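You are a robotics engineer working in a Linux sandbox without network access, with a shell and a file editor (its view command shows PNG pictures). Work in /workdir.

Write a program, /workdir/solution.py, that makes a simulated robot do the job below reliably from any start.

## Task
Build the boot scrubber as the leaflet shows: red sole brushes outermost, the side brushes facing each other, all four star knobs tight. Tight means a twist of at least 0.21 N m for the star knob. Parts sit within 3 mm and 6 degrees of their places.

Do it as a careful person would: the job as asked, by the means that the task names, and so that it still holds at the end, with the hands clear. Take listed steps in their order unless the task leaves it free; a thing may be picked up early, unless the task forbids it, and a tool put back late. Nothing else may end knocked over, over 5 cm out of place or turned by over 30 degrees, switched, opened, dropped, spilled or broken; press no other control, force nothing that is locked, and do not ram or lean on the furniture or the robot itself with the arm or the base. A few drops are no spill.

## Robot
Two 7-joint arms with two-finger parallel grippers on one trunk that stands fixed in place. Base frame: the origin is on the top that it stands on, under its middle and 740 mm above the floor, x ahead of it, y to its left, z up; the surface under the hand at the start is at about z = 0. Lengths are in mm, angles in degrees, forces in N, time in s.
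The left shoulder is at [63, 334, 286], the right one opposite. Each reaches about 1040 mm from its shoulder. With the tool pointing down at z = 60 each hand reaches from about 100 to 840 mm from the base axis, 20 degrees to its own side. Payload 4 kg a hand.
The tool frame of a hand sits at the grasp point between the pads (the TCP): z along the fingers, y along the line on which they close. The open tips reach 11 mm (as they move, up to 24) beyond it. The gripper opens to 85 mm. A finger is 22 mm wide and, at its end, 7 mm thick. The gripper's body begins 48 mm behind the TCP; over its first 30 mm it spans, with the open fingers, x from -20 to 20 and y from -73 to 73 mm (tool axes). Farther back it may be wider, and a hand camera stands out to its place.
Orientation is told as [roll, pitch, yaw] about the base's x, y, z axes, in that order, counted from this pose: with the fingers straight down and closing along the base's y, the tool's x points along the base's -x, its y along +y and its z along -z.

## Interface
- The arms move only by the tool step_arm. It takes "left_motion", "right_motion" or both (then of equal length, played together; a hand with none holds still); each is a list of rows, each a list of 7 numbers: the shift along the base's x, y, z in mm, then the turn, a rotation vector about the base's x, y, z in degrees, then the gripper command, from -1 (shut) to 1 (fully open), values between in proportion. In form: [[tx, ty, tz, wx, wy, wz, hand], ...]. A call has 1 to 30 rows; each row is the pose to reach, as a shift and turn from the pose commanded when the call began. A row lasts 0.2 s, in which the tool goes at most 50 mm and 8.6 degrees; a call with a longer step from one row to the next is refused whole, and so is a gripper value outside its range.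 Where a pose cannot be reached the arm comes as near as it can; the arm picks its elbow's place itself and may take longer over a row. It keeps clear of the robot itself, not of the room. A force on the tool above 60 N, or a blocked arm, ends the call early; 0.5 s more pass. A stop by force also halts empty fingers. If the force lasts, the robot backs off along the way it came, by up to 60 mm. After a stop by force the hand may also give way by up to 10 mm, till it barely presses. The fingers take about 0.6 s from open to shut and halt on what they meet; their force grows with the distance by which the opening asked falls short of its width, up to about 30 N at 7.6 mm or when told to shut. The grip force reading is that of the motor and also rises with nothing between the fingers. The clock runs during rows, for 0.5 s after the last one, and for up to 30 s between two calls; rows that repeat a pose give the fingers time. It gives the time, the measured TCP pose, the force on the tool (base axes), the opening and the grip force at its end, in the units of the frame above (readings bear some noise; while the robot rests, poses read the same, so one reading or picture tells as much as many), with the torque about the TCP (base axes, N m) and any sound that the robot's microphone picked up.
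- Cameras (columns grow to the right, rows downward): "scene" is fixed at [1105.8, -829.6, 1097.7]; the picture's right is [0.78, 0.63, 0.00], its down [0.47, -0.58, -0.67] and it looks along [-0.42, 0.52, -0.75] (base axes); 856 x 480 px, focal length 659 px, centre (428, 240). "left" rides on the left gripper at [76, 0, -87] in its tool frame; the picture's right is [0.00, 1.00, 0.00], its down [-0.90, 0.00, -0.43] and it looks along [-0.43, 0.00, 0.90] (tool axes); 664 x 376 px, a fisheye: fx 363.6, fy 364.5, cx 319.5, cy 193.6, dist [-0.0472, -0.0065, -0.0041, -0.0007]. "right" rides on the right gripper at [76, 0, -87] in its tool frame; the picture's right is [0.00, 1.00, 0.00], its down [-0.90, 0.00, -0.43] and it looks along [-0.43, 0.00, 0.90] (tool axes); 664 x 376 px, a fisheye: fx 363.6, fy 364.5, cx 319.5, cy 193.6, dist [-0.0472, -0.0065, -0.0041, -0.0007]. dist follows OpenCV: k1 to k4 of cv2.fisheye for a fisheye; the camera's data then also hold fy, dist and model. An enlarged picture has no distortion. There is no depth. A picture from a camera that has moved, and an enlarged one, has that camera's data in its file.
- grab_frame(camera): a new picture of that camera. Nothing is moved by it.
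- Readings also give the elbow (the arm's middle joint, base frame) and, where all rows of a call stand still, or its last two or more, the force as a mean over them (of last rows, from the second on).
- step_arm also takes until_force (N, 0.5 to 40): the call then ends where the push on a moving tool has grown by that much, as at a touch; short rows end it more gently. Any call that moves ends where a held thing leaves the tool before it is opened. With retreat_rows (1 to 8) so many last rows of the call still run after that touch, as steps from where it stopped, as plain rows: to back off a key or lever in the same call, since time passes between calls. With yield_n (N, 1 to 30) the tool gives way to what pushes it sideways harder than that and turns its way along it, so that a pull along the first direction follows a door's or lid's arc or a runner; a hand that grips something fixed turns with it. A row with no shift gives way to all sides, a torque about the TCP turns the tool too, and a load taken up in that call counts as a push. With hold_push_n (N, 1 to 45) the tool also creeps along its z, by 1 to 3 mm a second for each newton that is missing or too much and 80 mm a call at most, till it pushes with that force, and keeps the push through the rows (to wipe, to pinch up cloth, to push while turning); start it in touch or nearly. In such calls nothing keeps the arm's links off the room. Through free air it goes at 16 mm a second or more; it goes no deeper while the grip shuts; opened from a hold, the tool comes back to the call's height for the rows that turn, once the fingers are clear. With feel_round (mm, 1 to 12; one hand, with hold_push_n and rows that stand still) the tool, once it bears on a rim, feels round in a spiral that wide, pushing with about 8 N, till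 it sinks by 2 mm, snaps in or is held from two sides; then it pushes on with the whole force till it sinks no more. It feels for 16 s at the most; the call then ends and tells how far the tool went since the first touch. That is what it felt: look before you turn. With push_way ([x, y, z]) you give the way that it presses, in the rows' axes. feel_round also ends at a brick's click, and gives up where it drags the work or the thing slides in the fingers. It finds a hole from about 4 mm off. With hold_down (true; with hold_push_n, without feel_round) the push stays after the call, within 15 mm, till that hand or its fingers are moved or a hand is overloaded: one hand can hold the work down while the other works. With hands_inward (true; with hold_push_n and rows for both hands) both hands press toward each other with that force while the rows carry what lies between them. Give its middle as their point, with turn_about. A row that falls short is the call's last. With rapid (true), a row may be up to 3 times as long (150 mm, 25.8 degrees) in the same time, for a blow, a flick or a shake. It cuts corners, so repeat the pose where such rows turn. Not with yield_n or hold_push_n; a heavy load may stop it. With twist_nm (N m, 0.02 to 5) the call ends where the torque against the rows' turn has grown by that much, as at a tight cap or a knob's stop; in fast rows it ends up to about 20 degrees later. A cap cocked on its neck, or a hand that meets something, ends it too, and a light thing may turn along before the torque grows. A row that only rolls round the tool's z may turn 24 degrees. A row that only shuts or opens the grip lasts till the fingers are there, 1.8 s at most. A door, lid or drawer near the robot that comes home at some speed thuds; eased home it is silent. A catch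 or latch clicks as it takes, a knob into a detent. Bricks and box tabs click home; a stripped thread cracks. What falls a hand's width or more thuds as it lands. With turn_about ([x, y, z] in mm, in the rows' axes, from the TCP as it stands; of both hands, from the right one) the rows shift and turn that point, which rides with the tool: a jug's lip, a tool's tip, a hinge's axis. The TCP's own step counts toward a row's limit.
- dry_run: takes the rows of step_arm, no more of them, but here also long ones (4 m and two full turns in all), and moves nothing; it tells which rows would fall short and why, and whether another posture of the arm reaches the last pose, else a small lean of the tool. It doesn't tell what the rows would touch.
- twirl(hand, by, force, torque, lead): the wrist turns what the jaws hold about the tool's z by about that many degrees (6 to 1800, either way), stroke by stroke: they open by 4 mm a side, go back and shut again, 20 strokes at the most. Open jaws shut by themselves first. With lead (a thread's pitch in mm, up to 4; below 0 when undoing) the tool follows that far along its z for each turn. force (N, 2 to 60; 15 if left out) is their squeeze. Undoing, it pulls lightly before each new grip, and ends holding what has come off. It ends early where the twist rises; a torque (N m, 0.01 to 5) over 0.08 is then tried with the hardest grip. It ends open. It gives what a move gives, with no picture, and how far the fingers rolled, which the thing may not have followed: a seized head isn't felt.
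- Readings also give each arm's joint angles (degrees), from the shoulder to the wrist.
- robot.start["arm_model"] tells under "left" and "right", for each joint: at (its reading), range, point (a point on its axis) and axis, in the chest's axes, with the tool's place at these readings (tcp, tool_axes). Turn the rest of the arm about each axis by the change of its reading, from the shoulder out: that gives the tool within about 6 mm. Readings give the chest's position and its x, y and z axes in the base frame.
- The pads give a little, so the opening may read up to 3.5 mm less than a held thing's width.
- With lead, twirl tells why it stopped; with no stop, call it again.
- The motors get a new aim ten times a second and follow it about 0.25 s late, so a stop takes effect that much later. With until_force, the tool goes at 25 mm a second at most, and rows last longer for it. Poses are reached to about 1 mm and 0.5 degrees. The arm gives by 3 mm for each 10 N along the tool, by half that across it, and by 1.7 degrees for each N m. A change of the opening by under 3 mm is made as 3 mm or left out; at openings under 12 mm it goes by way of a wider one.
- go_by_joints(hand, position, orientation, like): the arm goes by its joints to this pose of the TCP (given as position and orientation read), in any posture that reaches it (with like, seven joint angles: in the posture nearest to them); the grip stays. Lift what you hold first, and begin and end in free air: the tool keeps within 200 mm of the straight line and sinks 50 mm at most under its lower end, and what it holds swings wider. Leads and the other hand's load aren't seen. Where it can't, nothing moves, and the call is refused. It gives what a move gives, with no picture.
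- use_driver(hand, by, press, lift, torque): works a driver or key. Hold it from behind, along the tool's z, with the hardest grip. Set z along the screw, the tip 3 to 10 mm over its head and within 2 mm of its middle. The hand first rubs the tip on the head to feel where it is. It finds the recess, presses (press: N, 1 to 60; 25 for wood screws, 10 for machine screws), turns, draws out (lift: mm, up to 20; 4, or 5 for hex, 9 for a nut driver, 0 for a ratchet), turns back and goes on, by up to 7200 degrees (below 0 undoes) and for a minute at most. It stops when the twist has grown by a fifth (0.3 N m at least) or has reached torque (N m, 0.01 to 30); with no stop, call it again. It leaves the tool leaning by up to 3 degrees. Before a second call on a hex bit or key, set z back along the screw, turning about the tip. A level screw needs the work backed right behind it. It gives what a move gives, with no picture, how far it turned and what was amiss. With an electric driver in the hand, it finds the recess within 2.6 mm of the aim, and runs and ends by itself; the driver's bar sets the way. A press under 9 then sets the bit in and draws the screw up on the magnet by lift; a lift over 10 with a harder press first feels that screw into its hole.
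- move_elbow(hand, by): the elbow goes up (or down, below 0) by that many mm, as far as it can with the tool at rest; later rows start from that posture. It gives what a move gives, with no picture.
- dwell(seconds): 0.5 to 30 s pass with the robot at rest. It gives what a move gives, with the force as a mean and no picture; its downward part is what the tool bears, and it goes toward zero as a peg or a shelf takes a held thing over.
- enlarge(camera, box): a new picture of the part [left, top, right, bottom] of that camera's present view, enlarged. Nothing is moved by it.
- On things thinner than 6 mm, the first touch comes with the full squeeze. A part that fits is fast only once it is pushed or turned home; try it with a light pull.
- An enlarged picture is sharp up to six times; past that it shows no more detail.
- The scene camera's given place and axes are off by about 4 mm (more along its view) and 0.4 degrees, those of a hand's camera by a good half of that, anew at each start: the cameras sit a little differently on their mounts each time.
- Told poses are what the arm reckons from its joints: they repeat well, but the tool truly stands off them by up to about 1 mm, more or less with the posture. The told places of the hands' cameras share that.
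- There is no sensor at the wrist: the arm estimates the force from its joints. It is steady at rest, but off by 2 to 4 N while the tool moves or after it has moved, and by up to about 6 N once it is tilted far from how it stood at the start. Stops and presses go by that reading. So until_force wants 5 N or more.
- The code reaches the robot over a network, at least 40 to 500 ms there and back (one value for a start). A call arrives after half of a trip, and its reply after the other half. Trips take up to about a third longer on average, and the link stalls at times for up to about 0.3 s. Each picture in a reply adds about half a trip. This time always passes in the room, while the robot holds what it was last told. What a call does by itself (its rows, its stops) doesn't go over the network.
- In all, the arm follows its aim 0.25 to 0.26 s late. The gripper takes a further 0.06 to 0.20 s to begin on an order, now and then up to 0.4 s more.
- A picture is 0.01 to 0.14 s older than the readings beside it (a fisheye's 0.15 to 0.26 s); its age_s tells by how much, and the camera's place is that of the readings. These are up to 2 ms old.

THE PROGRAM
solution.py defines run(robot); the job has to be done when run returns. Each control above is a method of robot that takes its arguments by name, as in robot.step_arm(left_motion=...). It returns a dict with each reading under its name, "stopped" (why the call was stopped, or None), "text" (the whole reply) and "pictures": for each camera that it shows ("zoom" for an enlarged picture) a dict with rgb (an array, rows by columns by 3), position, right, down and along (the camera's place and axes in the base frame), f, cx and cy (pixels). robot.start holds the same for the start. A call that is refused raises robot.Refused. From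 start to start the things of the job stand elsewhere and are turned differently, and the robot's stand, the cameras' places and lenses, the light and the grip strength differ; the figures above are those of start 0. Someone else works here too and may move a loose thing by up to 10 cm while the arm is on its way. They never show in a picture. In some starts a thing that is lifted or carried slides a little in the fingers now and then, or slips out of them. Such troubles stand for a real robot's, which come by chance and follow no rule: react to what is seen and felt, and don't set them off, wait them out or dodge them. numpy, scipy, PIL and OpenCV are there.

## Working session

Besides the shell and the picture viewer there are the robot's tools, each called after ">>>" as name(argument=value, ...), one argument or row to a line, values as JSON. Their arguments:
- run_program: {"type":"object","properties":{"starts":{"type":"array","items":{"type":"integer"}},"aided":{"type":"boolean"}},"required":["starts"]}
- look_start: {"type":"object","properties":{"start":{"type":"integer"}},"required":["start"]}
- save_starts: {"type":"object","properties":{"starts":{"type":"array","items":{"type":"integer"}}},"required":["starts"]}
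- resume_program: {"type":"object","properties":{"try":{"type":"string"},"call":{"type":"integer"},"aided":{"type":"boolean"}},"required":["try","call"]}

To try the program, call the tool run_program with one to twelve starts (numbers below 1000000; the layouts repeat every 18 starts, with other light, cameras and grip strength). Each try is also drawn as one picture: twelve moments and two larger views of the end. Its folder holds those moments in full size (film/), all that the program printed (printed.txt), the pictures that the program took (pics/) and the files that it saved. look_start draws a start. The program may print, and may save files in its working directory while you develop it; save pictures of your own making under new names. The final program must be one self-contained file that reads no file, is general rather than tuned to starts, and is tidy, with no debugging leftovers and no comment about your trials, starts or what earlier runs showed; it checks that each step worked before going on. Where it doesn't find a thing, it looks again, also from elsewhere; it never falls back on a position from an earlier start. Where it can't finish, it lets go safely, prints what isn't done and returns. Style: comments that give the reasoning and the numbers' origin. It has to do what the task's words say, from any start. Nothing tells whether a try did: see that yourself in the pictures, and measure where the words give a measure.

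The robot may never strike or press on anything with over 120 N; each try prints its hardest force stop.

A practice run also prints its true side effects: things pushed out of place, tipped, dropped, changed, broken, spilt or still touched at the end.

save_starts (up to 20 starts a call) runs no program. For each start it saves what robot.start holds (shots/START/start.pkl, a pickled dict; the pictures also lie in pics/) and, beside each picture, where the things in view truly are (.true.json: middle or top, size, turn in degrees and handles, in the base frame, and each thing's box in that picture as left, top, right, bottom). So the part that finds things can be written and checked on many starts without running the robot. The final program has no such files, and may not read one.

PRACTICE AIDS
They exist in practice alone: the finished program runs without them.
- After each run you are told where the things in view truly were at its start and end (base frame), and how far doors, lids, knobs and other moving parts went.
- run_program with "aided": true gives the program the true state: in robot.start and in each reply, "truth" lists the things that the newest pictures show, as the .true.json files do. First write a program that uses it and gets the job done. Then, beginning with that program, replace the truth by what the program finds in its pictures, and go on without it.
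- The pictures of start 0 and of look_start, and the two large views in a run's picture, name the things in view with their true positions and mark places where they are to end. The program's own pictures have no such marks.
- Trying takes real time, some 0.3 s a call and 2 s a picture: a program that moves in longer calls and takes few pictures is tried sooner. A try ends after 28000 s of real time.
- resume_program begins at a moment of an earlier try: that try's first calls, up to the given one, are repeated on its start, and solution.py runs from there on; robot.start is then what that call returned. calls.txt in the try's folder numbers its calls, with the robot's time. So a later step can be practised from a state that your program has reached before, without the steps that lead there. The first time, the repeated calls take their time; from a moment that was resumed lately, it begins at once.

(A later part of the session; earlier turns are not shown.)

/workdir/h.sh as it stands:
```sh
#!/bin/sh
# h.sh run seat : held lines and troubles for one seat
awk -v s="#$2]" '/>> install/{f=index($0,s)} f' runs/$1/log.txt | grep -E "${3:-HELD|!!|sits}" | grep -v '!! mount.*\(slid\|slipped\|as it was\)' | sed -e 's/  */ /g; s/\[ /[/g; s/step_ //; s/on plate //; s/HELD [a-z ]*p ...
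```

```bash
cd /workdir && grep -B12 -A22 -m1 'ended 359 mm' runs/016_start18/log.txt | sed -e 's/  */ /g; s/step_ //; s/ F \[[^]]*\] \[[^]]*\]//' | cut -c1-330
```

```text
 HELD star knob pic513 slide [ 0.1 0.3 -0. -0. 0. -5.6] on plate <-100.0 -92.8 122.9 r-0.0 p-0.1 y57.0> q [0.86 1. ] w 31.5
 514 l t 1537.0 <440.6 -160.6 135.0 r-0.2 p-0.3 y127.7> err [ 0.4 0.2 -0.3] w 31.5 q7 25 
 515 l t 1539.2 <440.1 -161.0 131.3 r-0.3 p-0.3 y127.6> err [-0.1 -0.2 6. ] w 32.0 q7 25 {'until_force': 8} ["stopped in row 6 (left hand): the force on the tool changed by as much as was asked; the commanded pose now lies on the row's line, as far along as the tool got"]
 516 l t 1544.1 <439.5 -160.3 130.5 r-0.2 p-0.2 y-22.3> w 32.0 q7 158 {'hold_push_n': 8} 
 517 l t 1546.9 <439.6 -160.4 130.7 r-0.1 p0.0 y-22.2> err [ 0.1 -0.1 -10.8] w 32.0 q7 158 {'until_force': 20} 
 bites [star knob#17 <0.0 0.0 0.0 r0.0 p0.0 y0.0>] -> True pic513 
 518 l t 1549.3 <439.9 -160.7 131.3 r-0.1 p-0.1 y-22.2> err [ 0.4 -0.4 -10.2] w 36.8 q7 158 
 519 l t 1550.6 <440.0 -160.6 159.7 r-0.3 p-0.3 y-22.2> err [ 0.5 -0.3 -2.3] w 36.8 q7 157 
 520 l t 1551.8 <440.0 -160.8 162.2 r-0.3 p-0.4 y-22.2> err [ 0.5 -0.5 0.2] w 36.8 q7 157 
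 521 r t 1553.0 <419.5 -469.5 299.7 r-0.0 p0.2 y-159.5> err [-0.2 0.6 -0.4] w 47.1 q7 -8 
 522 l t 1556.7 <430.2 119.2 223.0 r0.2 p0.0 y-92.3> err [ 10.2 -350.8 -77. ] w 36.8 q7 175 ['left hand out of reach, approached as far as the arm can: row 9 (row 9: joint 6, 7 at its end (1 is at the shoulder); short by 4.0 mm and 1.0 degrees)']
 523 l t 1557.9 <429.0 120.0 222.8 r0.2 p0.2 y-92.3> err [ 9. -350. -77.2] w 36.8 q7 175 ['left hand out of reach, approached as far as the arm can: row 1 (row 1: joint 6, 7 at its end (1 is at the shoulder); short by 31.0 mm and 8.0 degrees)']
 !! knob_gap the left hand ended 359 mm short (None)
 524 l t 1560.9 <428.7 119.5 223.2 r-0.2 p-0.3 y67.7> err [-0.3 -0.5 0.4] w 36.8 q7 75 
 525 l t 1565.6 <420.5 469.7 300.4 r0.1 p-0.2 y179.7> err [ 0.5 -0.3 0.4] w 36.8 q7 24 
 526 r t 1569.4 <538.5 -95.8 268.5 r0.2 p25.3 y-89.8> err [-0.1 0.8 -0.2] w 85.1 q7 26 
 measure_plate [pic527] -> False pic527 plate <538.6 -65.7 -0.4 r0.0 p-0.0 y0.9> 
 529 r t 1574.2 <538.4 -96.0 268.6 r0.2 p25.3 y-89.8> err [-0.2 0.5 0. ] w 85.1 q7 26 
 531 r t 1577.7 <550.2 -31.1 269.4 r0.2 p25.4 y-89.9> err [ 0.2 -0.2 0.4] w 85.1 q7 24 
 533 r t 1581.6 <399.7 -31.2 269.0 r0.2 p25.4 y-89.9> err [-0.3 -0.4 0. ] w 85.1 q7 3 
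 535 r t 1586.3 <695.7 -32.8 269.5 r-0.2 p25.8 y-90.2> err [0.2 0.2 0.5] w 85.1 q7 51 
 537 r t 1590.9 <549.5 -230.7 268.7 r-0.2 p25.8 y-90.1> err [-0.5 0.1 -0.3] w 85.1 q7 39 
 539 r t 1594.8 <399.6 -230.8 268.4 r-0.1 p25.6 y-90.3> err [-0.4 0. -0.6] w 85.1 q7 24 
 541 r t 1599.4 <700.0 -230.7 269.0 r-0.1 p25.6 y-90.2> err [0. 0.1 0. ] w 85.1 q7 62 
 543 r t 1605.0 <420.5 -470.1 299.9 r-0.2 p0.2 y-179.8> err [ 0.5 -0.1 -0.1] w 85.1 q7 -24 
 544 l t 1610.2 <551.2 231.1 269.0 r-0.2 p25.2 y89.9> err [ 1.2 0.3 -0. ] w 85.1 q7 98 
 546 l t 1613.9 <399.2 231.0 269.3 r-0.3 p25.2 y89.9> err [-0.8 0.1 0.3] w 85.1 q7 106 
 548 l t 1618.5 <700.1 230.9 269.0 r-0.1 p25.5 y89.8> err [ 0.1 0. -0. ] w 85.1 q7 90 
 !! find_plate the plate isn't to be seen
 550 r t 1621.3 <420.4 -469.7 300.3 r0.0 p-0.3 y-159.8> err [0.2 0.3 0.3] w 85.1 q7 -10 
 551 l t 1623.7 <700.7 231.0 269.0 r25.0 p4.3 y170.8> err [ 0.6 0.1 -0. ] w 85.1 q7 17 
 552 l t 1626.8 <418.9 470.9 300.5 r0.1 p0.0 y179.8> err [-1.1 0.9 0.5] w 85.1 q7 28 
 553 r t 1630.6 <539.2 -96.6 268.3 r0.1 p25.5 y-89.8> err [ 0.6 -0.1 -0.4] w 85.1 q7 25 
 measure_plate [pic554] -> False pic554 plate <538.6 -65.7 -0.4 r0.0 p-0.0 y0.9> 
 556 r t 1634.9 <539.1 -96.9 268.4 r0.1 p25.5 y-89.9> err [ 0.5 -0.3 -0.2] w 85.1 q7 25 
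```

```bash
cd /workdir && for r in 18 23 31; do echo == $r; ./h.sh 016_start$r 17 'knob_gap|!!|inspect|take|measure_plate|find_plate' 170 | head -12; done; echo == 35; ./h.sh 016_start35 17 'knob_gap|!!|twirl|measure_plate|find_plate' 330 | sed 's/ F \[[^]]*\]//; s/{.*}//' | head -24
```

```text
== 18
 inspect [star knob <649.4 368.6 5.0 r0.0 p0.0 y26.0>] -> <649.0 368.3 5.0 r0 p0 y25.9> pic503 
 take [star knob <649.0 368.3 5.0 r0 p0 y25.9> G(l [649. 368.3 9. ] y90 l0 w32/46)] -> True pic508 
 measure_plate [pic511] -> True pic511 plate <538.6 -65.7 -0.4 r0.0 p0 y0.9> 
 !! knob_gap the left hand ended 359 mm short (None)
 measure_plate [pic527] -> False pic527 plate <538.6 -65.7 -0.4 r0.0 p0 y0.9> 
 !! find_plate the plate isn't to be seen
 measure_plate [pic554] -> False pic554 plate <538.6 -65.7 -0.4 r0.0 p0 y0.9> 
 find_plate [] -> None pic559 plate <568.7 87.3 0.0 r0.0 p0.0 y-0.2> 
 knob_gap [star knob#17] -> [right None] pic562 
 inspect [star knob <437.1 -158.2 97.0 r0.0 p0.0 y11.4>] -> <439.9 -161.1 97.0 r0 p0 y11.4> pic566 
 take [star knob <439.9 -161.1 97.0 r0 p0 y11.4> G(r [439.9 -161.1 101. ] y281 l0 w32/46)] -> True pic571 
 !! mount the right hand ended 159 mm short (stopped in row 3 (right hand): the held thing left the tool; the commanded pose is now the measured one)
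== 23
 inspect [star knob <597.6 468.1 5.0 r0.0 p0.0 y25.2>] -> <597.2 468.3 5.0 r0 p0.0 y25.4> pic535 
 take [star knob <597.2 468.3 5.0 r0 p0.0 y25.4> G(l [597.2 468.3 9. ] y90 l0 w32/46)] -> True pic540 
 measure_plate [pic543] -> True pic543 plate <457.2 44.1 -0.6 r0 p0 y-0.6> 
 !! knob_gap the left hand ended 283 mm short (None)
 measure_plate [pic558] -> False pic558 plate <457.2 44.1 -0.6 r0 p0 y-0.6> 
 find_plate [] -> None pic566 plate <355.1 45.6 0.0 r0.0 p0.0 y-0.5> 
 knob_gap [star knob#17] -> [right None] pic568 
 inspect [star knob <189.0 -67.3 47.0 r0.0 p0.0 y2.7>] -> None pic572 
 inspect [star knob <554.3 -87.9 33.0 r0.0 p0.0 y17.1>] -> None pic574 
 inspect [star knob <358.1 138.1 97.0 r0.0 p0.0 y23.4>] -> <357.6 138.4 97.0 r0.0 p0.0 y22.5> pic581 
 take [star knob <357.6 138.4 97.0 r0.0 p0.0 y22.5> G(l [357.6 138.4 101. ] y87 l0 w32/46)] -> True pic586 
 !! mount the left hand ended 7 mm short (None)
== 31
 inspect [star knob <655.8 397.0 5.0 r0.0 p0.0 y28.9>] -> <655.7 396.7 5.0 r0 p0 y28.6> pic598 
 take [star knob <655.7 396.7 5.0 r0 p0 y28.6> G(l [655.7 396.7 9. ] y93 l0 w32/46)] -> True pic603 
 measure_plate [pic606] -> True pic606 plate <569.4 -52.1 -0.1 r0.0 p0.0 y-0.5> 
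 !! knob_gap the left hand ended 356 mm short (None)
 measure_plate [pic622] -> False pic622 plate <569.4 -52.1 -0.1 r0.0 p0.0 y-0.5> 
 find_plate [] -> None pic642 plate <559.6 134.9 0.0 r0.0 p0.0 y-0.8> 
 knob_gap [star knob#17] -> [left None] pic645 
 inspect [star knob <466.0 -142.4 97.0 r0.0 p0.0 y13.9>] -> <468.0 -144.6 97.0 r0 p0 y19.3> pic650 
 take [star knob <468.0 -144.6 97.0 r0 p0 y19.3> G(r [468. -144.6 101. ] y264 l0 w32/46)] -> False pic652 
 inspect [star knob <468.0 -144.6 97.0 r0 p0 y19.3>] -> <468.0 -144.6 97.0 r0.0 p0 y19.2> pic654 
 take [star knob <468.0 -144.6 97.0 r0.0 p0 y19.2> G(r [468. -144.6 101. ] y264 l0 w32/46)] -> True pic659 
 !! watch the star knob has slid in the fingers
== 35
 measure_plate [pic589] -> True pic589 plate <575.7 -7.2 -0.5 r0.0 p0 y-3.8> 
 !! knob_gap the left hand ended 327 mm short (None)
 measure_plate [pic605] -> False pic605 plate <575.7 -7.2 -0.5 r0.0 p0 y-3.8> 
 find_plate [] -> None pic610 plate <538.1 55.9 0.0 r0.0 p0.0 y88.6> 
 knob_gap [star knob#17] -> [right 5.85] pic613 
 knob_gap [star knob#17] -> [right 7.36] pic615 
 618 twirl r t 1685.3 <628.9 -46.8 131.7 r-0.1 p0.1 y-153.5> w 0.0  ['fingers rolled: 0.0', 'strokes: 0', 'stopped: the jaws are shut, and hold nothing']
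 knob_gap [star knob#17] -> [right 5.38] pic621 
 624 twirl r t 1694.3 <628.7 -46.4 129.1 r0.0 p-0.2 y-153.4> w 0.0  ['fingers rolled: 0.0', 'strokes: 0', 'stopped: the jaws are shut, and hold nothing']
 knob_gap [star knob#17] -> [right 7.63] pic627 
 630 twirl r t 1703.5 <628.2 -46.7 132.6 r-0.1 p0.3 y-153.5> w 0.0  ['fingers rolled: 0.0', 'strokes: 0', 'stopped: the jaws are shut, and hold nothing']
 knob_gap [star knob#17] -> [right 6.55] pic633 
 636 twirl r t 1713.7 <628.8 -45.9 130.7 r0.0 p-0.2 y-153.4> w 0.0  ['fingers rolled: 0.0', 'strokes: 0', 'stopped: the jaws are shut, and hold nothing']
 knob_gap [star knob#17] -> [right 6.60] pic639 
 642 twirl r t 1722.7 <628.7 -46.2 130.8 r0.0 p0.2 y-153.9> w 0.0  ['fingers rolled: 0.0', 'strokes: 0', 'stopped: the jaws are shut, and hold nothing']
 knob_gap [star knob#17] -> [right 4.92] pic645 
 648 twirl r t 1731.9 <628.9 -46.1 128.8 r-0.1 p-0.1 y-153.4> w 0.0  ['fingers rolled: 0.0', 'strokes: 0', 'stopped: the jaws are shut, and hold nothing']
 knob_gap [star knob#17] -> [right 8.63] pic651 
 654 twirl r t 1740.8 <628.4 -46.0 132.8 r0.0 p0.0 y-153.6> w 0.0  ['fingers rolled: 0.0', 'strokes: 0', 'stopped: the jaws are shut, and hold nothing']
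 knob_gap [star knob#17] -> [right -1.95] pic657 
 660 twirl r t 1750.6 <628.9 -46.5 124.0 r0.0 p0.1 y-153.6> w 0.0  ['fingers rolled: 0.0', 'strokes: 0', 'stopped: the jaws are shut, and hold nothing']
 knob_gap [star knob#17] -> [right 4.63] pic663 
 666 twirl r t 1759.5 <628.7 -46.8 129.3 r0.1 p-0.1 y-153.5> w 0.0  ['fingers rolled: 0.0', 'strokes: 0', 'stopped: the jaws are shut, and hold nothing']
 !! tighten the star knob doesn't get tight
```

```bash
cd /workdir && echo == 25; ./h.sh 016_start25 4 '.' 175 | sed -n '9,42p' | sed 's/ {.*//; s/ p25\.[0-9]//'; echo; ./h.sh 016_start25 4 'sinks|measure_plate|!!|sits' 100 | tail -12
```

```text
== 25
 131 r t 202.4 <391.9 -301.4 79.4 r0.0 y-90.1> err [0 -0.2 -0.1] F [-2.0, -1.3, -3.0] w 5.0 
 take [scraper bar <392.5 -295.6 5.0 r0.0 p0.0 y89.9> G(r [392.5 -290.6 23. ] y270 l26 w5/19)] -> True pic130 
>> mount [scraper bar#4] call 131
 132 r t 205.6 <514.3 -10.4 188.7 r0.0 y-95.8> err [-0.2 0.2 -0.2] F [-0.7, -1.8, -2.3] w 5.0 
 133 [-0.1 -0.2 0 0 0 0 ] <-0.4 3.9 144.0 r0.1 p-0.2 y90.1> q [1. 0.45] w 5.0
 measure_plate [pic133] -> True pic133 plate <514.8 -10.4 0.0 r0.0 p0.0 y-6.7> 
 134 r t 208.1 <636.3 -29.5 92.9 r0.3 y-96.1> err [0.1 -0.4 0.1] F [-1.8, -1.7, -2.2] w 5.0 
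 135 [-0.1 -0.1 0 0 0 -0.1] <122.8 -0.3 48.2 r-0.1 p0.1 y89.7> q [1. 0.45] w 5.0
 136 r t 210.1 <636.4 -28.6 78.0 r0.2 y-96.1> err [0.2 0.6 0.1] F [-2.3, -0.5, -1.2] w 5.0 
 137 r t 212.1 <637.0 -28.5 69.6 r-0.2 y-95.7> err [0.8 0.7 1.7] F [-1.5, 1.1, 2.9] w 5.0
 138 [-0.7 -0.1 0 0 0 0 ] <123.5 -0.3 24.6 r0.2 p0.1 y90.2> q [1. 0.42] w 5.0
 sinks [23.00 [0 0 0.]] -> True pic138 
 139 r t 213.8 <636.7 -29.3 64.4 r0.1 y-95.7> err [0.4 -0.7 10.6] F [-1.0, 0.1, 2.8] w 5.0
 140 [-1.4 -0.1 0 0 0 0.1] <123.4 -1.3 19.5 r0 p-0.1 y90.3> q [0.94 0.42] w 5.0
 sinks [9.00 [0 0 0.]] -> False pic140 
 141 r t 215.4 <636.6 -29.3 79.7 r0.1 y-95.7> err [0.3 -0.7 -0.4] F [-1.0, -1.0, -1.9] w 5.0 
 142 r t 216.6 <636.5 -27.5 78.0 r0.1 y-95.8> err [0 -0.6 0.2] F [-1.1, -1.7, -1.7] w 5.0 
 143 r t 218.6 <636.6 -26.9 67.6 r0.1 y-95.7> err [0.1 0 -0.2] F [-0.6, -1.0, -0.6] w 5.0
 144 [-1.4 -0.1 0 0 0 -0.1] <123.4 1.1 22.7 r0 p-0.2 y90.1> q [0.94 0.42] w 5.0
 sinks [23.00 [1. 0 0.]] -> True pic144 
 145 r t 220.4 <637.5 -26.3 64.1 r0.0 y-96.0> err [1. 0.5 10.3] F [-0.9, -0.7, -0.9] w 5.0
 146 [-1.4 -0.1 0 0 0 0.1] <123.8 1.9 19.3 r0.0 p-0.2 y90.0> q [0.97 0.42] w 5.0
 sinks [9.00 [1. 0 0.]] -> False pic146 
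 147 r t 222.0 <637.6 -26.3 79.7 r0.1 y-96.0> err [1. 0.6 -0.3] F [-1.8, -0.9, -2.9] w 5.0 
 148 r t 223.2 <637.2 -28.5 77.4 r0.1 y-96.0> err [1. 0.3 -0.4] F [-0.1, -0.1, -1.5] w 5.0 
 149 r t 225.1 <636.6 -28.6 67.6 r0.1 y-96.1> err [0.4 0.2 -0.2] F [-1.1, -0.7, -0.7] w 5.0
 150 [-1.4 -0.1 0 0 0 0.1] <123.3 -0.8 23.0 r0.0 p-0.2 y90.0> q [0.97 0.42] w 5.0
 sinks [23.00 [-1. 0 0.]] -> True pic150 
 151 r t 226.9 <637.4 -27.6 64.2 r0.3 y-95.8> err [1.1 1.2 10.4] F [-0.9, -1.4, 0.5] w 5.0
 152 [-1.5 -0.2 0 0 0 0.2] <124.4 0.8 19.4 r-0.2 p-0.4 y90.2> q [0.97 0.42] w 5.0
 sinks [9.00 [-1. 0 0.]] -> False pic152 
 153 r t 228.5 <637.6 -27.3 80.1 r0.3 y-95.8> err [1.4 1.5 -0.1] F [-2.2, -2.0, -2.2] w 5.0 
 154 r t 229.3 <636.3 -29.3 80.9 r0.0 y-96.0> err [0.1 -0.5 0.7] F [-0.6, -0.4, -2.1] w 5.0 
 155 r t 230.5 <635.9 -28.5 77.6 r0.2 y-96.2> err [0.6 -0.8 -0.2] F [1.5, -2.3, -0.7] w 5.0 

 sinks [23.00 [0 0 0.]] -> True pic300 
 sinks [9.00 [0 0 0.]] -> False pic302 
 sinks [23.00 [1.4 1.4 0 ]] -> True pic306 
 sinks [9.00 [1.4 1.4 0 ]] -> False pic308 
 !! mount the scraper bar doesn't go in
 measure_plate [pic319] -> True pic319 plate <516.1 -9.4 0.4 r0.0 p0.0 y-6.7> 
 sits [scraper bar#4] -> False pic321 [[1.5 0.05 -3.05 0 0 0.03] 0.20]
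 measure_plate [pic333] -> True pic333 plate <516.0 -10.4 0.2 r0.0 p0.0 y-6.7> 
 sinks [23.00 [-1.4 -1.4 0 ]] -> False pic338 
 sinks [23.00 [1.4 -1.4 0 ]] -> True pic342 
 sinks [9.00 [1.4 -1.4 0 ]] -> True pic344 
 sits [scraper bar#4] -> True pic348 [[2.86 -0.45 -0.12 0 0 0.01] 1.00]
```

```bash
cd /workdir && echo == 21; ./h.sh 016_start21 6 'loose|inspect|!!' 175 | head -12;  echo == 31; ./h.sh 016_start31 3 'loose .*red|inspect|!!|take|pull' 175 | head -24; ./h.sh 016_start31 9 'sinks|!!|sits|HELD' 175; echo == 20;  ./h.sh 016_start20 4 'inspect|!!|take|HELD|set_down|measure' 175 | head -12
```

```text
== 21
 loose [pic178 spacer sleeve 5.00] -> [<583.1 -408.1 5.0 r0.0 p0.0 y1.0> <513.4 -406.5 5.0 r0.0 p0.0 y0.0> <443.2 -404.7 5.0 r0.0 p0.0 y-0.0> <652.8 -409.9 5.0 r0.0 p0.0 y2.9>
 loose [pic181 side brush 5.00] -> [<556.7 335.3 7.5 r0.0 p-2.8 y91.1> <457.2 333.2 6.5 r0.0 p-1.6 y90.7>] pic181 
 loose [pic181 star knob 5.00] -> [<516.7 491.8 5.0 r0.0 p0.0 y25.6> <586.6 493.1 5.0 r0.0 p0.0 y26.2> <446.8 490.4 5.0 r0.0 p0.0 y26.6> <656.3 494.5 5.0 r0.0 p0.0 y25.8>] pic
 loose [pic183 star knob 5.00] -> [<316.4 -50.3 5.0 r0.0 p0.0 y3.3>] pic183 
 loose [pic186 spacer sleeve 5.00] -> [<583.9 -408.7 5.0 r0.0 p0.0 y3.3> <653.6 -410.6 5.0 r0.0 p0.0 y0.0> <444.0 -405.2 5.0 r0.0 p0.0 y0.0> <514.0 -407.1 5.0 r0.0 p0.0 y-0.0>
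 loose [pic189 side brush 5.00] -> [<458.4 334.6 8.8 r0.0 p-0.3 y91.0> <557.3 336.6 9.6 r0.0 p-0.2 y91.1>] pic189 
 loose [pic189 star knob 5.00] -> [<586.5 493.8 5.0 r0.0 p0.0 y25.6> <656.6 495.5 5.0 r0.0 p0.0 y29.4> <517.3 492.0 5.0 r0.0 p0.0 y27.3> <446.0 490.3 5.0 r0.0 p0.0 y28.0>] pic
 loose [pic192 spacer sleeve 5.00] -> [<512.9 -406.9 5.0 r0.0 p0.0 y4.8> <443.0 -405.2 5.0 r0.0 p0.0 y2.4>] pic192 
 loose [pic195 side brush 5.00] -> [<554.2 337.2 9.0 r0 p-0.1 y91.2> <456.0 333.9 5.0 r0 p-0.7 y91.2>] pic195 
 loose [pic195 clamp bar 13] -> [<610.1 339.2 21.8 r0 p-1.0 y91.6>] pic195 
 loose [pic195 star knob 5.00] -> [<515.8 492.6 5.0 r0.0 p0.0 y28.9> <446.1 491.1 5.0 r0.0 p0.0 y28.9>] pic195 
 loose [pic195 clamp bar 20.00] -> [<668.2 338.1 12.6 r0.0 p0.0 y91.1>] pic195 
== 31
 inspect [red sole brush <613.6 -318.1 13.0 r0 p0.6 y91.6>] -> None pic133 
 loose [pic143 red sole brush 5.00] -> [<613.2 -318.2 16.1 r0 p-0.2 y91.6>] pic143 
 loose [pic143 red sole brush 20.00] -> [<612.5 -318.8 21.5 r0.0 p-1.4 y91.7>] pic143 
 loose [pic143 red sole brush 33.00] -> [<612.0 -319.7 25.3 r0.0 p-1.7 y91.7>] pic143 
 inspect [red sole brush <613.2 -318.2 16.1 r0 p-0.2 y91.6>] -> None pic145 
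 !! fetch no red sole brush is to be had
 loose [pic162 red sole brush 5.00] -> [<613.7 -315.8 12.0 r0 p3.3 y91.1>] pic162 
 inspect [red sole brush <613.7 -315.8 12.0 r0 p3.3 y91.1>] -> None pic164 
 loose [pic170 red sole brush 33.00] -> [<635.2 -49.0 25.5 r0.0 p-1.2 y89.4>] pic170 
 inspect [red sole brush <635.2 -49.0 25.5 r0.0 p-1.2 y89.4>] -> None pic172 
 loose [pic174 red sole brush 5.00] -> [<613.2 -318.0 15.7 r0 p-0.5 y91.6>] pic174 
 loose [pic174 red sole brush 20.00] -> [<612.4 -319.0 22.6 r0.0 p-1.7 y91.7>] pic174 
 inspect [red sole brush <613.2 -318.0 15.7 r0 p-0.5 y91.6>] -> None pic176 
 !! fetch no red sole brush is to be had
 loose [pic193 red sole brush 5.00] -> [<614.7 -317.0 13.2 r0 p3.9 y91.0>] pic193 
 loose [pic195 red sole brush 13.18] -> [<614.3 -313.3 10.5 r0.0 p-0.3 y91.5>] pic195 
 inspect [red sole brush <614.7 -317.0 13.2 r0 p3.9 y91.0>] -> <614.3 -313.9 9.0 r0.0 p0.0 y91.5> pic195 
 take [red sole brush <614.3 -313.9 9.0 r0.0 p0.0 y91.5> G(r [613.9 -299.9 11.5] y272 l26 w28/42)] -> True pic200 
 337 [0 0.2 0.5 0 0 0 ] <-139.7 10.3 158.7 r0.2 p0.2 y-46.5> q [0.83 0.79] w 20.1
 339 [0 0.3 1.5 0 0 0 ] <-99.9 93.5 124.0 r0.2 p0.2 y-46.6> q [0.78 0.79] w 20.1
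 sinks [98.00 [0 0 0.]] -> True pic339 
 sinks [40.00 [0 0 0.]] -> True pic339 
 sits [spacer sleeve#9] -> False pic347 [[1.38 -0.36 8.04 0 0 0 ] 0.39]
 sits [spacer sleeve#9] -> True pic357 [[1.42 -1.04 -0.97 0 0 0 ] 0.60]
== 20
 inspect [scraper bar <490.2 -304.1 6.3 r0.0 p0.0 y86.0>] -> <490.1 -303.1 5.0 r0.0 p0.0 y86.0> pic134 
 take [scraper bar <490.1 -303.1 5.0 r0.0 p0.0 y86.0> G(r [490.4 -298.1 23. ] y266 l26 w5/19)] -> True pic139 
 !! mount the scraper bar's seat is out of reach
>> set_down [<490.9 -303.2 5.0 r0.0 p0.0 y85.7>] call 142
 measure_plate [pic149] -> True pic149 plate <615.3 -13.9 0 r0 p0.0 y1.8> 
 inspect [scraper bar <490.3 -303.0 5.4 r0.0 p0.0 y85.8>] -> <490.7 -302.9 5.0 r0 p0.0 y85.7> pic155 
 take [scraper bar <490.7 -302.9 5.0 r0 p0.0 y85.7> G(r [491.1 -297.9 23. ] y266 l26 w5/19)] -> True pic160 
 !! mount the scraper bar's seat is out of reach
>> set_down [<490.9 -303.2 5.0 r0.0 p0.0 y85.7>] call 163
 measure_plate [pic170] -> True pic170 plate <615.3 -13.9 0.1 r0 p0.0 y1.8> 
 inspect [scraper bar <450.6 -300.8 6.6 r0.0 p0.0 y86.0>] -> <450.4 -300.4 5.0 r0.0 p0.0 y86.0> pic176 
 take [scraper bar <450.4 -300.4 5.0 r0.0 p0.0 y86.0> G(r [450.8 -295.4 23. ] y266 l26 w5/19)] -> True pic181 
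```

```bash
cd /workdir && wc -l src/*.py dev/debug.py && cat src/a_model.py
```

```text
  257 src/a_model.py
  255 src/b_vision.py
  167 src/c_arm.py
  563 src/d_job.py
   89 dev/debug.py
 1331 total
"""Builds the boot scrubber in the order of its leaflet.

Steps: four sole brushes on the pins (red outermost), two scrapers in their slots, then on the
studs two clamp bars, four sleeves, two side brushes (bristles inward) and four star knobs.

Every part goes through the same round: find it, measure it from close by, take it, measure how
it lies in the fingers, measure the plate, lower it by feel, let go, and look whether it sits.
The fits leave about 1.5 mm, so each hand camera is first calibrated on the plate.

Units: mm, degrees, N. A pose is a 4 x 4 matrix. A part's own frame has its origin in the middle
of its underside, x along its length and z up.
"""
from copy import copy
from dataclasses import dataclass, replace
from functools import lru_cache
from itertools import chain, cycle, islice

import cv2
import numpy as np
from scipy.spatial.transform import Rotation


class Trouble(Exception):
    """A step didn't work; the message says what was seen or felt."""


# ---------------------------------------------------------------------------------- poses

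def pose(x=0.0, y=0.0, z=0.0, yaw=0.0, pitch=0.0, roll=0.0):
    T = np.eye(4)
    T[:3, :3] = Rotation.from_euler('xyz', [roll, pitch, yaw], degrees=True).as_matrix()
    T[:3, 3] = x, y, z
    return T


def motion(step):
    """The pose for a shift (3 numbers) and a rotation vector (3 numbers)."""
    T = np.eye(4)
    T[:3, :3] = Rotation.from_rotvec(step[3:6], degrees=True).as_matrix()
    T[:3, 3] = step[:3]
    return T


def steps_of(T):
    """The inverse of motion()."""
    return np.r_[T[:3, 3], Rotation.from_matrix(T[:3, :3]).as_rotvec(degrees=True)]


def inv(T):
    return np.linalg.inv(T)


def apply(T, points):
    return np.asarray(points, float) @ T[:3, :3].T + T[:3, 3]


def raised(T, dz):
    return pose(z=dz) @ T


def heading(T):
    """The turn about the vertical, read from the y axis, which a lean leaves level."""
    return np.degrees(np.arctan2(-T[0, 1], T[1, 1])) % 360


def wrapped(angle, period=360):
    return (angle + period / 2) % period - period / 2


def slant(T):
    return np.degrees(np.arccos(min(1.0, abs(T[2, 2]))))


def apart(A, B):
    """The distance between two poses, seen from above."""
    return np.linalg.norm((A - B)[:2, 3])


def box(x, y, z):
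    """Its low and its high corner, from a range for each axis; a single number means +-."""
    return np.array([(-r, r) if np.isscalar(r) else sorted(r) for r in (x, y, z)], float).T


def placed(T, boxes, margin=0.0):
    return [(T, low - margin, high + margin) for low, high in boxes]


def points_in(boxes):
    """Points at most 7 mm apart, so that no stud (8 mm) passes between them."""
    grids = [np.meshgrid(*[np.linspace(a, b, 2 + int((b - a) / 7)) for a, b in corners.T]) for corners in boxes]
    return np.vstack([np.stack(grid, -1).reshape(-1, 3) for grid in grids])


def room(points, obstacles):
    """The least gap between points and placed boxes. All is approached from above, so the
    space under a box counts as filled."""
    gaps = [np.inf]
    for T, low, high in obstacles:
        local = apply(inv(T), points)
        gaps.append(np.maximum((local - high).max(1), (low - local)[:, :2].max(1)).min())
    return min(gaps)


# ---------------------------------------------------------------------------------- the robot

DOWN = np.diag([-1.0, 1.0, -1.0, 1.0])  # the tool's axes at orientation [0, 0, 0]
LEAN = 25.5  # a hand camera looks this far off the tool's z; leant so, it looks straight down
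CAMERA = pose(75.65, 0, -86.9, pitch=-LEAN) @ pose(yaw=90)  # in the tool, as pictures tell it
FULL_OPEN = 85.0
CARRY = 162.0


def tool(x, y, z, yaw, lean=0.0):
    """A tool pose. At yaw 180 the camera is on the far side; a lean lifts the camera."""
    return pose(x, y, z, yaw, lean) @ DOWN


def tip_reach(opening):
    """How far the tips pass the TCP: they swing on 57 mm links, from 11 mm (open) to 24 mm."""
    return np.sqrt(57.0 ** 2 - ((opening - 12.4) / 2) ** 2) - 33.0


def finger_boxes(opening):
    """The palm and, on each side, the pad, its backing and the links, as the other hand's
    camera shows them."""
    tip, half = tip_reach(opening), opening / 2
    steps = ((11, 0, 7, 0), (8, 0, 14, 7), (18, -2, 14, 40), (13, 0, 33, 48))
    return [box(20, 40, (-80, -48)), box(20, 73, (-80, -68))] + [
        box(x, (side * (half + inner), side * (half + outer)), (-70, tip - back))
        for side in (-1, 1) for x, inner, outer, back in steps]


@lru_cache
def hand_points(opening):
    """The fingers, and behind them the gripper's body with the camera."""
    return points_in(finger_boxes(opening) + [box((-45, 100), 73, (-80, -78))])


# ---------------------------------------------------------------------------------- the parts
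# An edge model has one row for each point: place (3), outward normal (3), sign, weight. Sign 1
# means brighter inside the outline, -1 darker, 0 either. All sizes were measured in enlarged
# pictures of the parts.

FLOOR = 5.0  # of the trays


def circle(x, y, z, radius, sign, weight=1.0, count=20):
    a = np.arange(count) * 2 * np.pi / count
    return np.array([[x + radius * c, y + radius * s, z, c, s, 0, sign, weight]
                     for c, s in zip(np.cos(a), np.sin(a))])


def line(start, end, z, sign, weight=1.0, spacing=4.0):
    """Points along an edge that has the outside on its right."""
    start, way = np.array(start, float), np.subtract(end, start)
    length = np.linalg.norm(way)
    count = max(2, round(length / spacing))
    return np.array([[*(start + way * (k + 0.5) / count), z, way[1] / length, -way[0] / length, 0,
                      sign, weight] for k in range(count)])


def rectangle(length, width, z, sign, weight=1.0, spacing=4.0, end_spacing=2.0):
    a, b = length / 2, width / 2
    return np.vstack([line((-a, -b), (a, -b), z, sign, weight, spacing),
                      line((a, b), (-a, b), z, sign, weight, spacing),
                      line((a, 1 - b), (a, b - 1), z, sign, weight, end_spacing),
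                      line((-a, b - 1), (-a, 1 - b), z, sign, weight, end_spacing)])


def star(tip, notch, z, sign):
    """The outline of the knob's seven lobes."""
    corners = [(r * np.cos(k * np.pi / 7), r * np.sin(k * np.pi / 7))
               for k, r in enumerate([tip, notch] * 7 + [tip])]
    return np.vstack([line(a, b, z, sign, spacing=2.0) for a, b in zip(corners, corners[1:])])


def moved(T, edges):
    return np.c_[apply(T, edges[:, :3]), edges[:, 3:6] @ T[:3, :3].T, edges[:, 6:]]


def bar(length, width, z, hole_x, hole_radius):
    return np.vstack([rectangle(length, width, z, 1),
                      circle(-hole_x, 0, z, hole_radius, -1), circle(hole_x, 0, z, hole_radius, -1)])


@dataclass(eq=False)
class Kind:
    name: str
    edges: np.ndarray
    boxes: list          # its body, then its bristles
    period: float        # it looks the same after this turn; 0 if at any turn
    tips: float          # how far over its underside the finger tips end
    offset: float = 0.0  # the pads take it this far toward the camera's end, to show that end
    rest: float = FLOOR  # height of its underside where it waits
    leans: tuple = (LEAN, 33.0, 15.0, 40.0)  # the others serve where the first is out of reach
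    quality: float = 0.7  # this share of its outline must lie on edges

    def __post_init__(self):
        self.low, self.high = np.min(self.boxes, (0, 1)), np.max(self.boxes, (0, 1))
        self.width = self.high[1] - self.low[1]
        self.top = float(np.median(self.edges[:, 2]))  # height of the face whose edges are measured
        self.round = self.period < 90


RED = Kind('red sole brush', bar(209.7, 27.7, 14, 93, 3.8),
           [box(105, 14, (0, 14)), box(78, 11, (14, 38))], 180, tips=2.5, offset=14)
BLACK = replace(RED, name='black sole brush')
SCRAPER = Kind('scraper bar', rectangle(128.6, 4.2, 44, 1, end_spacing=0.4),
               [box(65, 2.5, (0, 44))], 180, tips=18, offset=5)
CLAMP = Kind('clamp bar', bar(225.4, 23.4, 8, 100, 5.1), [box(113, 12, (0, 8))], 180,
             tips=-4, offset=16, rest=13)
SLEEVE = Kind('spacer sleeve', np.vstack([circle(0, 0, 30, 9.9, 0, count=36), circle(0, 0, 30, 4.5, -1)]),
              [box(10, 10, (0, 30))], 0, tips=9, offset=3)
SIDE = Kind('side brush', bar(225.7, 29.7, 36, 100, 4.9),
            [box(113, 15, (0, 36)), box(85, (15, 49), (3, 33))], 360, tips=9, offset=22)
KNOB = Kind('star knob', star(14.9, 12.7, 18, 0), [box(16, 16, (0, 18))], 360 / 7, tips=4,
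            leans=(0.0,), quality=0.55)

# The plate's frame lies on the table, with x along the rows of pins.
PLATE_TOP, PIN_TOP, SLOT_TOP, STUD_TOP, BRISTLE_TOP = 9.0, 19.0, 30.0, 105.0, 47.0
STUDS = [(x, y) for y in (93, -93) for x in (100, -100)]
PINS = [(x, y) for x in (69, 23, -23, -69) for y in (-93, 93)]
PIN_EDGES = np.vstack([circle(x, y, PIN_TOP, 2.2, 1, count=12) for x, y in PINS])
STUD_EDGES = np.vstack([circle(x, y, STUD_TOP, 3.05, 1) for x, y in STUDS])
# Before a side brush's wood a stud's top may be dull or bright, but its chamfer is always darker.
STUB_EDGES = np.vstack([np.vstack([circle(x, y, STUD_TOP, 3.05, 0), circle(x, y, STUD_TOP - 0.8, 3.9, -1)])
                        for x, y in STUDS])
PLATE = Kind('plate', rectangle(270, 240, 7.7, -1, spacing=10, end_spacing=10),
             [box(135, 120, (0, PLATE_TOP))]
             + [box((x - 4, x + 4), (y - 4, y + 4), (0, STUD_TOP)) for x, y in STUDS]
             + [box((x - 3, x + 3), (y - 3, y + 3), (0, PIN_TOP)) for x, y in PINS]
             + [box((116 * i, 130 * i), (54 * j, 70 * j), (0, SLOT_TOP)) for i in (-1, 1) for j in (-1, 1)],
             180, tips=0)


@dataclass(eq=False)
class Seat:
    kind: Kind
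    pose: np.ndarray     # in the plate's frame
    entry: float         # height of the underside at which it meets its pins, slots or studs
    release: float = 0.0  # the fingers let go this far over the seat


# The leaflet's steps. Each height is the one before plus that part's thickness. The fingers must
# stay over the sole bristles, so clamp bars and sleeves slide the last bit down their studs.
SEATS = (
    [Seat(kind, pose(x, 0, 9, 90), PIN_TOP)
     for kind, x in ((RED, 69), (BLACK, 23), (BLACK, -23), (RED, -69))]
    + [Seat(SCRAPER, pose(x, 0, 9, 90), SLOT_TOP) for x in (123, -123)]
    + [Seat(CLAMP, pose(0, y, 23), STUD_TOP, BRISTLE_TOP + 2 - CLAMP.tips - 23) for y in (-93, 93)]
    + [Seat(SLEEVE, pose(x, y, 31), STUD_TOP, BRISTLE_TOP + 2 - SLEEVE.tips - 31) for x, y in STUDS]
    + [Seat(SIDE, pose(0, y, 61, yaw), STUD_TOP) for y, yaw in ((-93, 0), (93, 180))]
    + [Seat(KNOB, pose(x, y, 97), STUD_TOP) for x, y in STUDS])


# Once the side brushes hide the plate's rim, their tops show where it is.
CROWN = replace(PLATE, edges=np.vstack([moved(seat.pose, SIDE.edges) for seat in SEATS if seat.kind is SIDE]))
```

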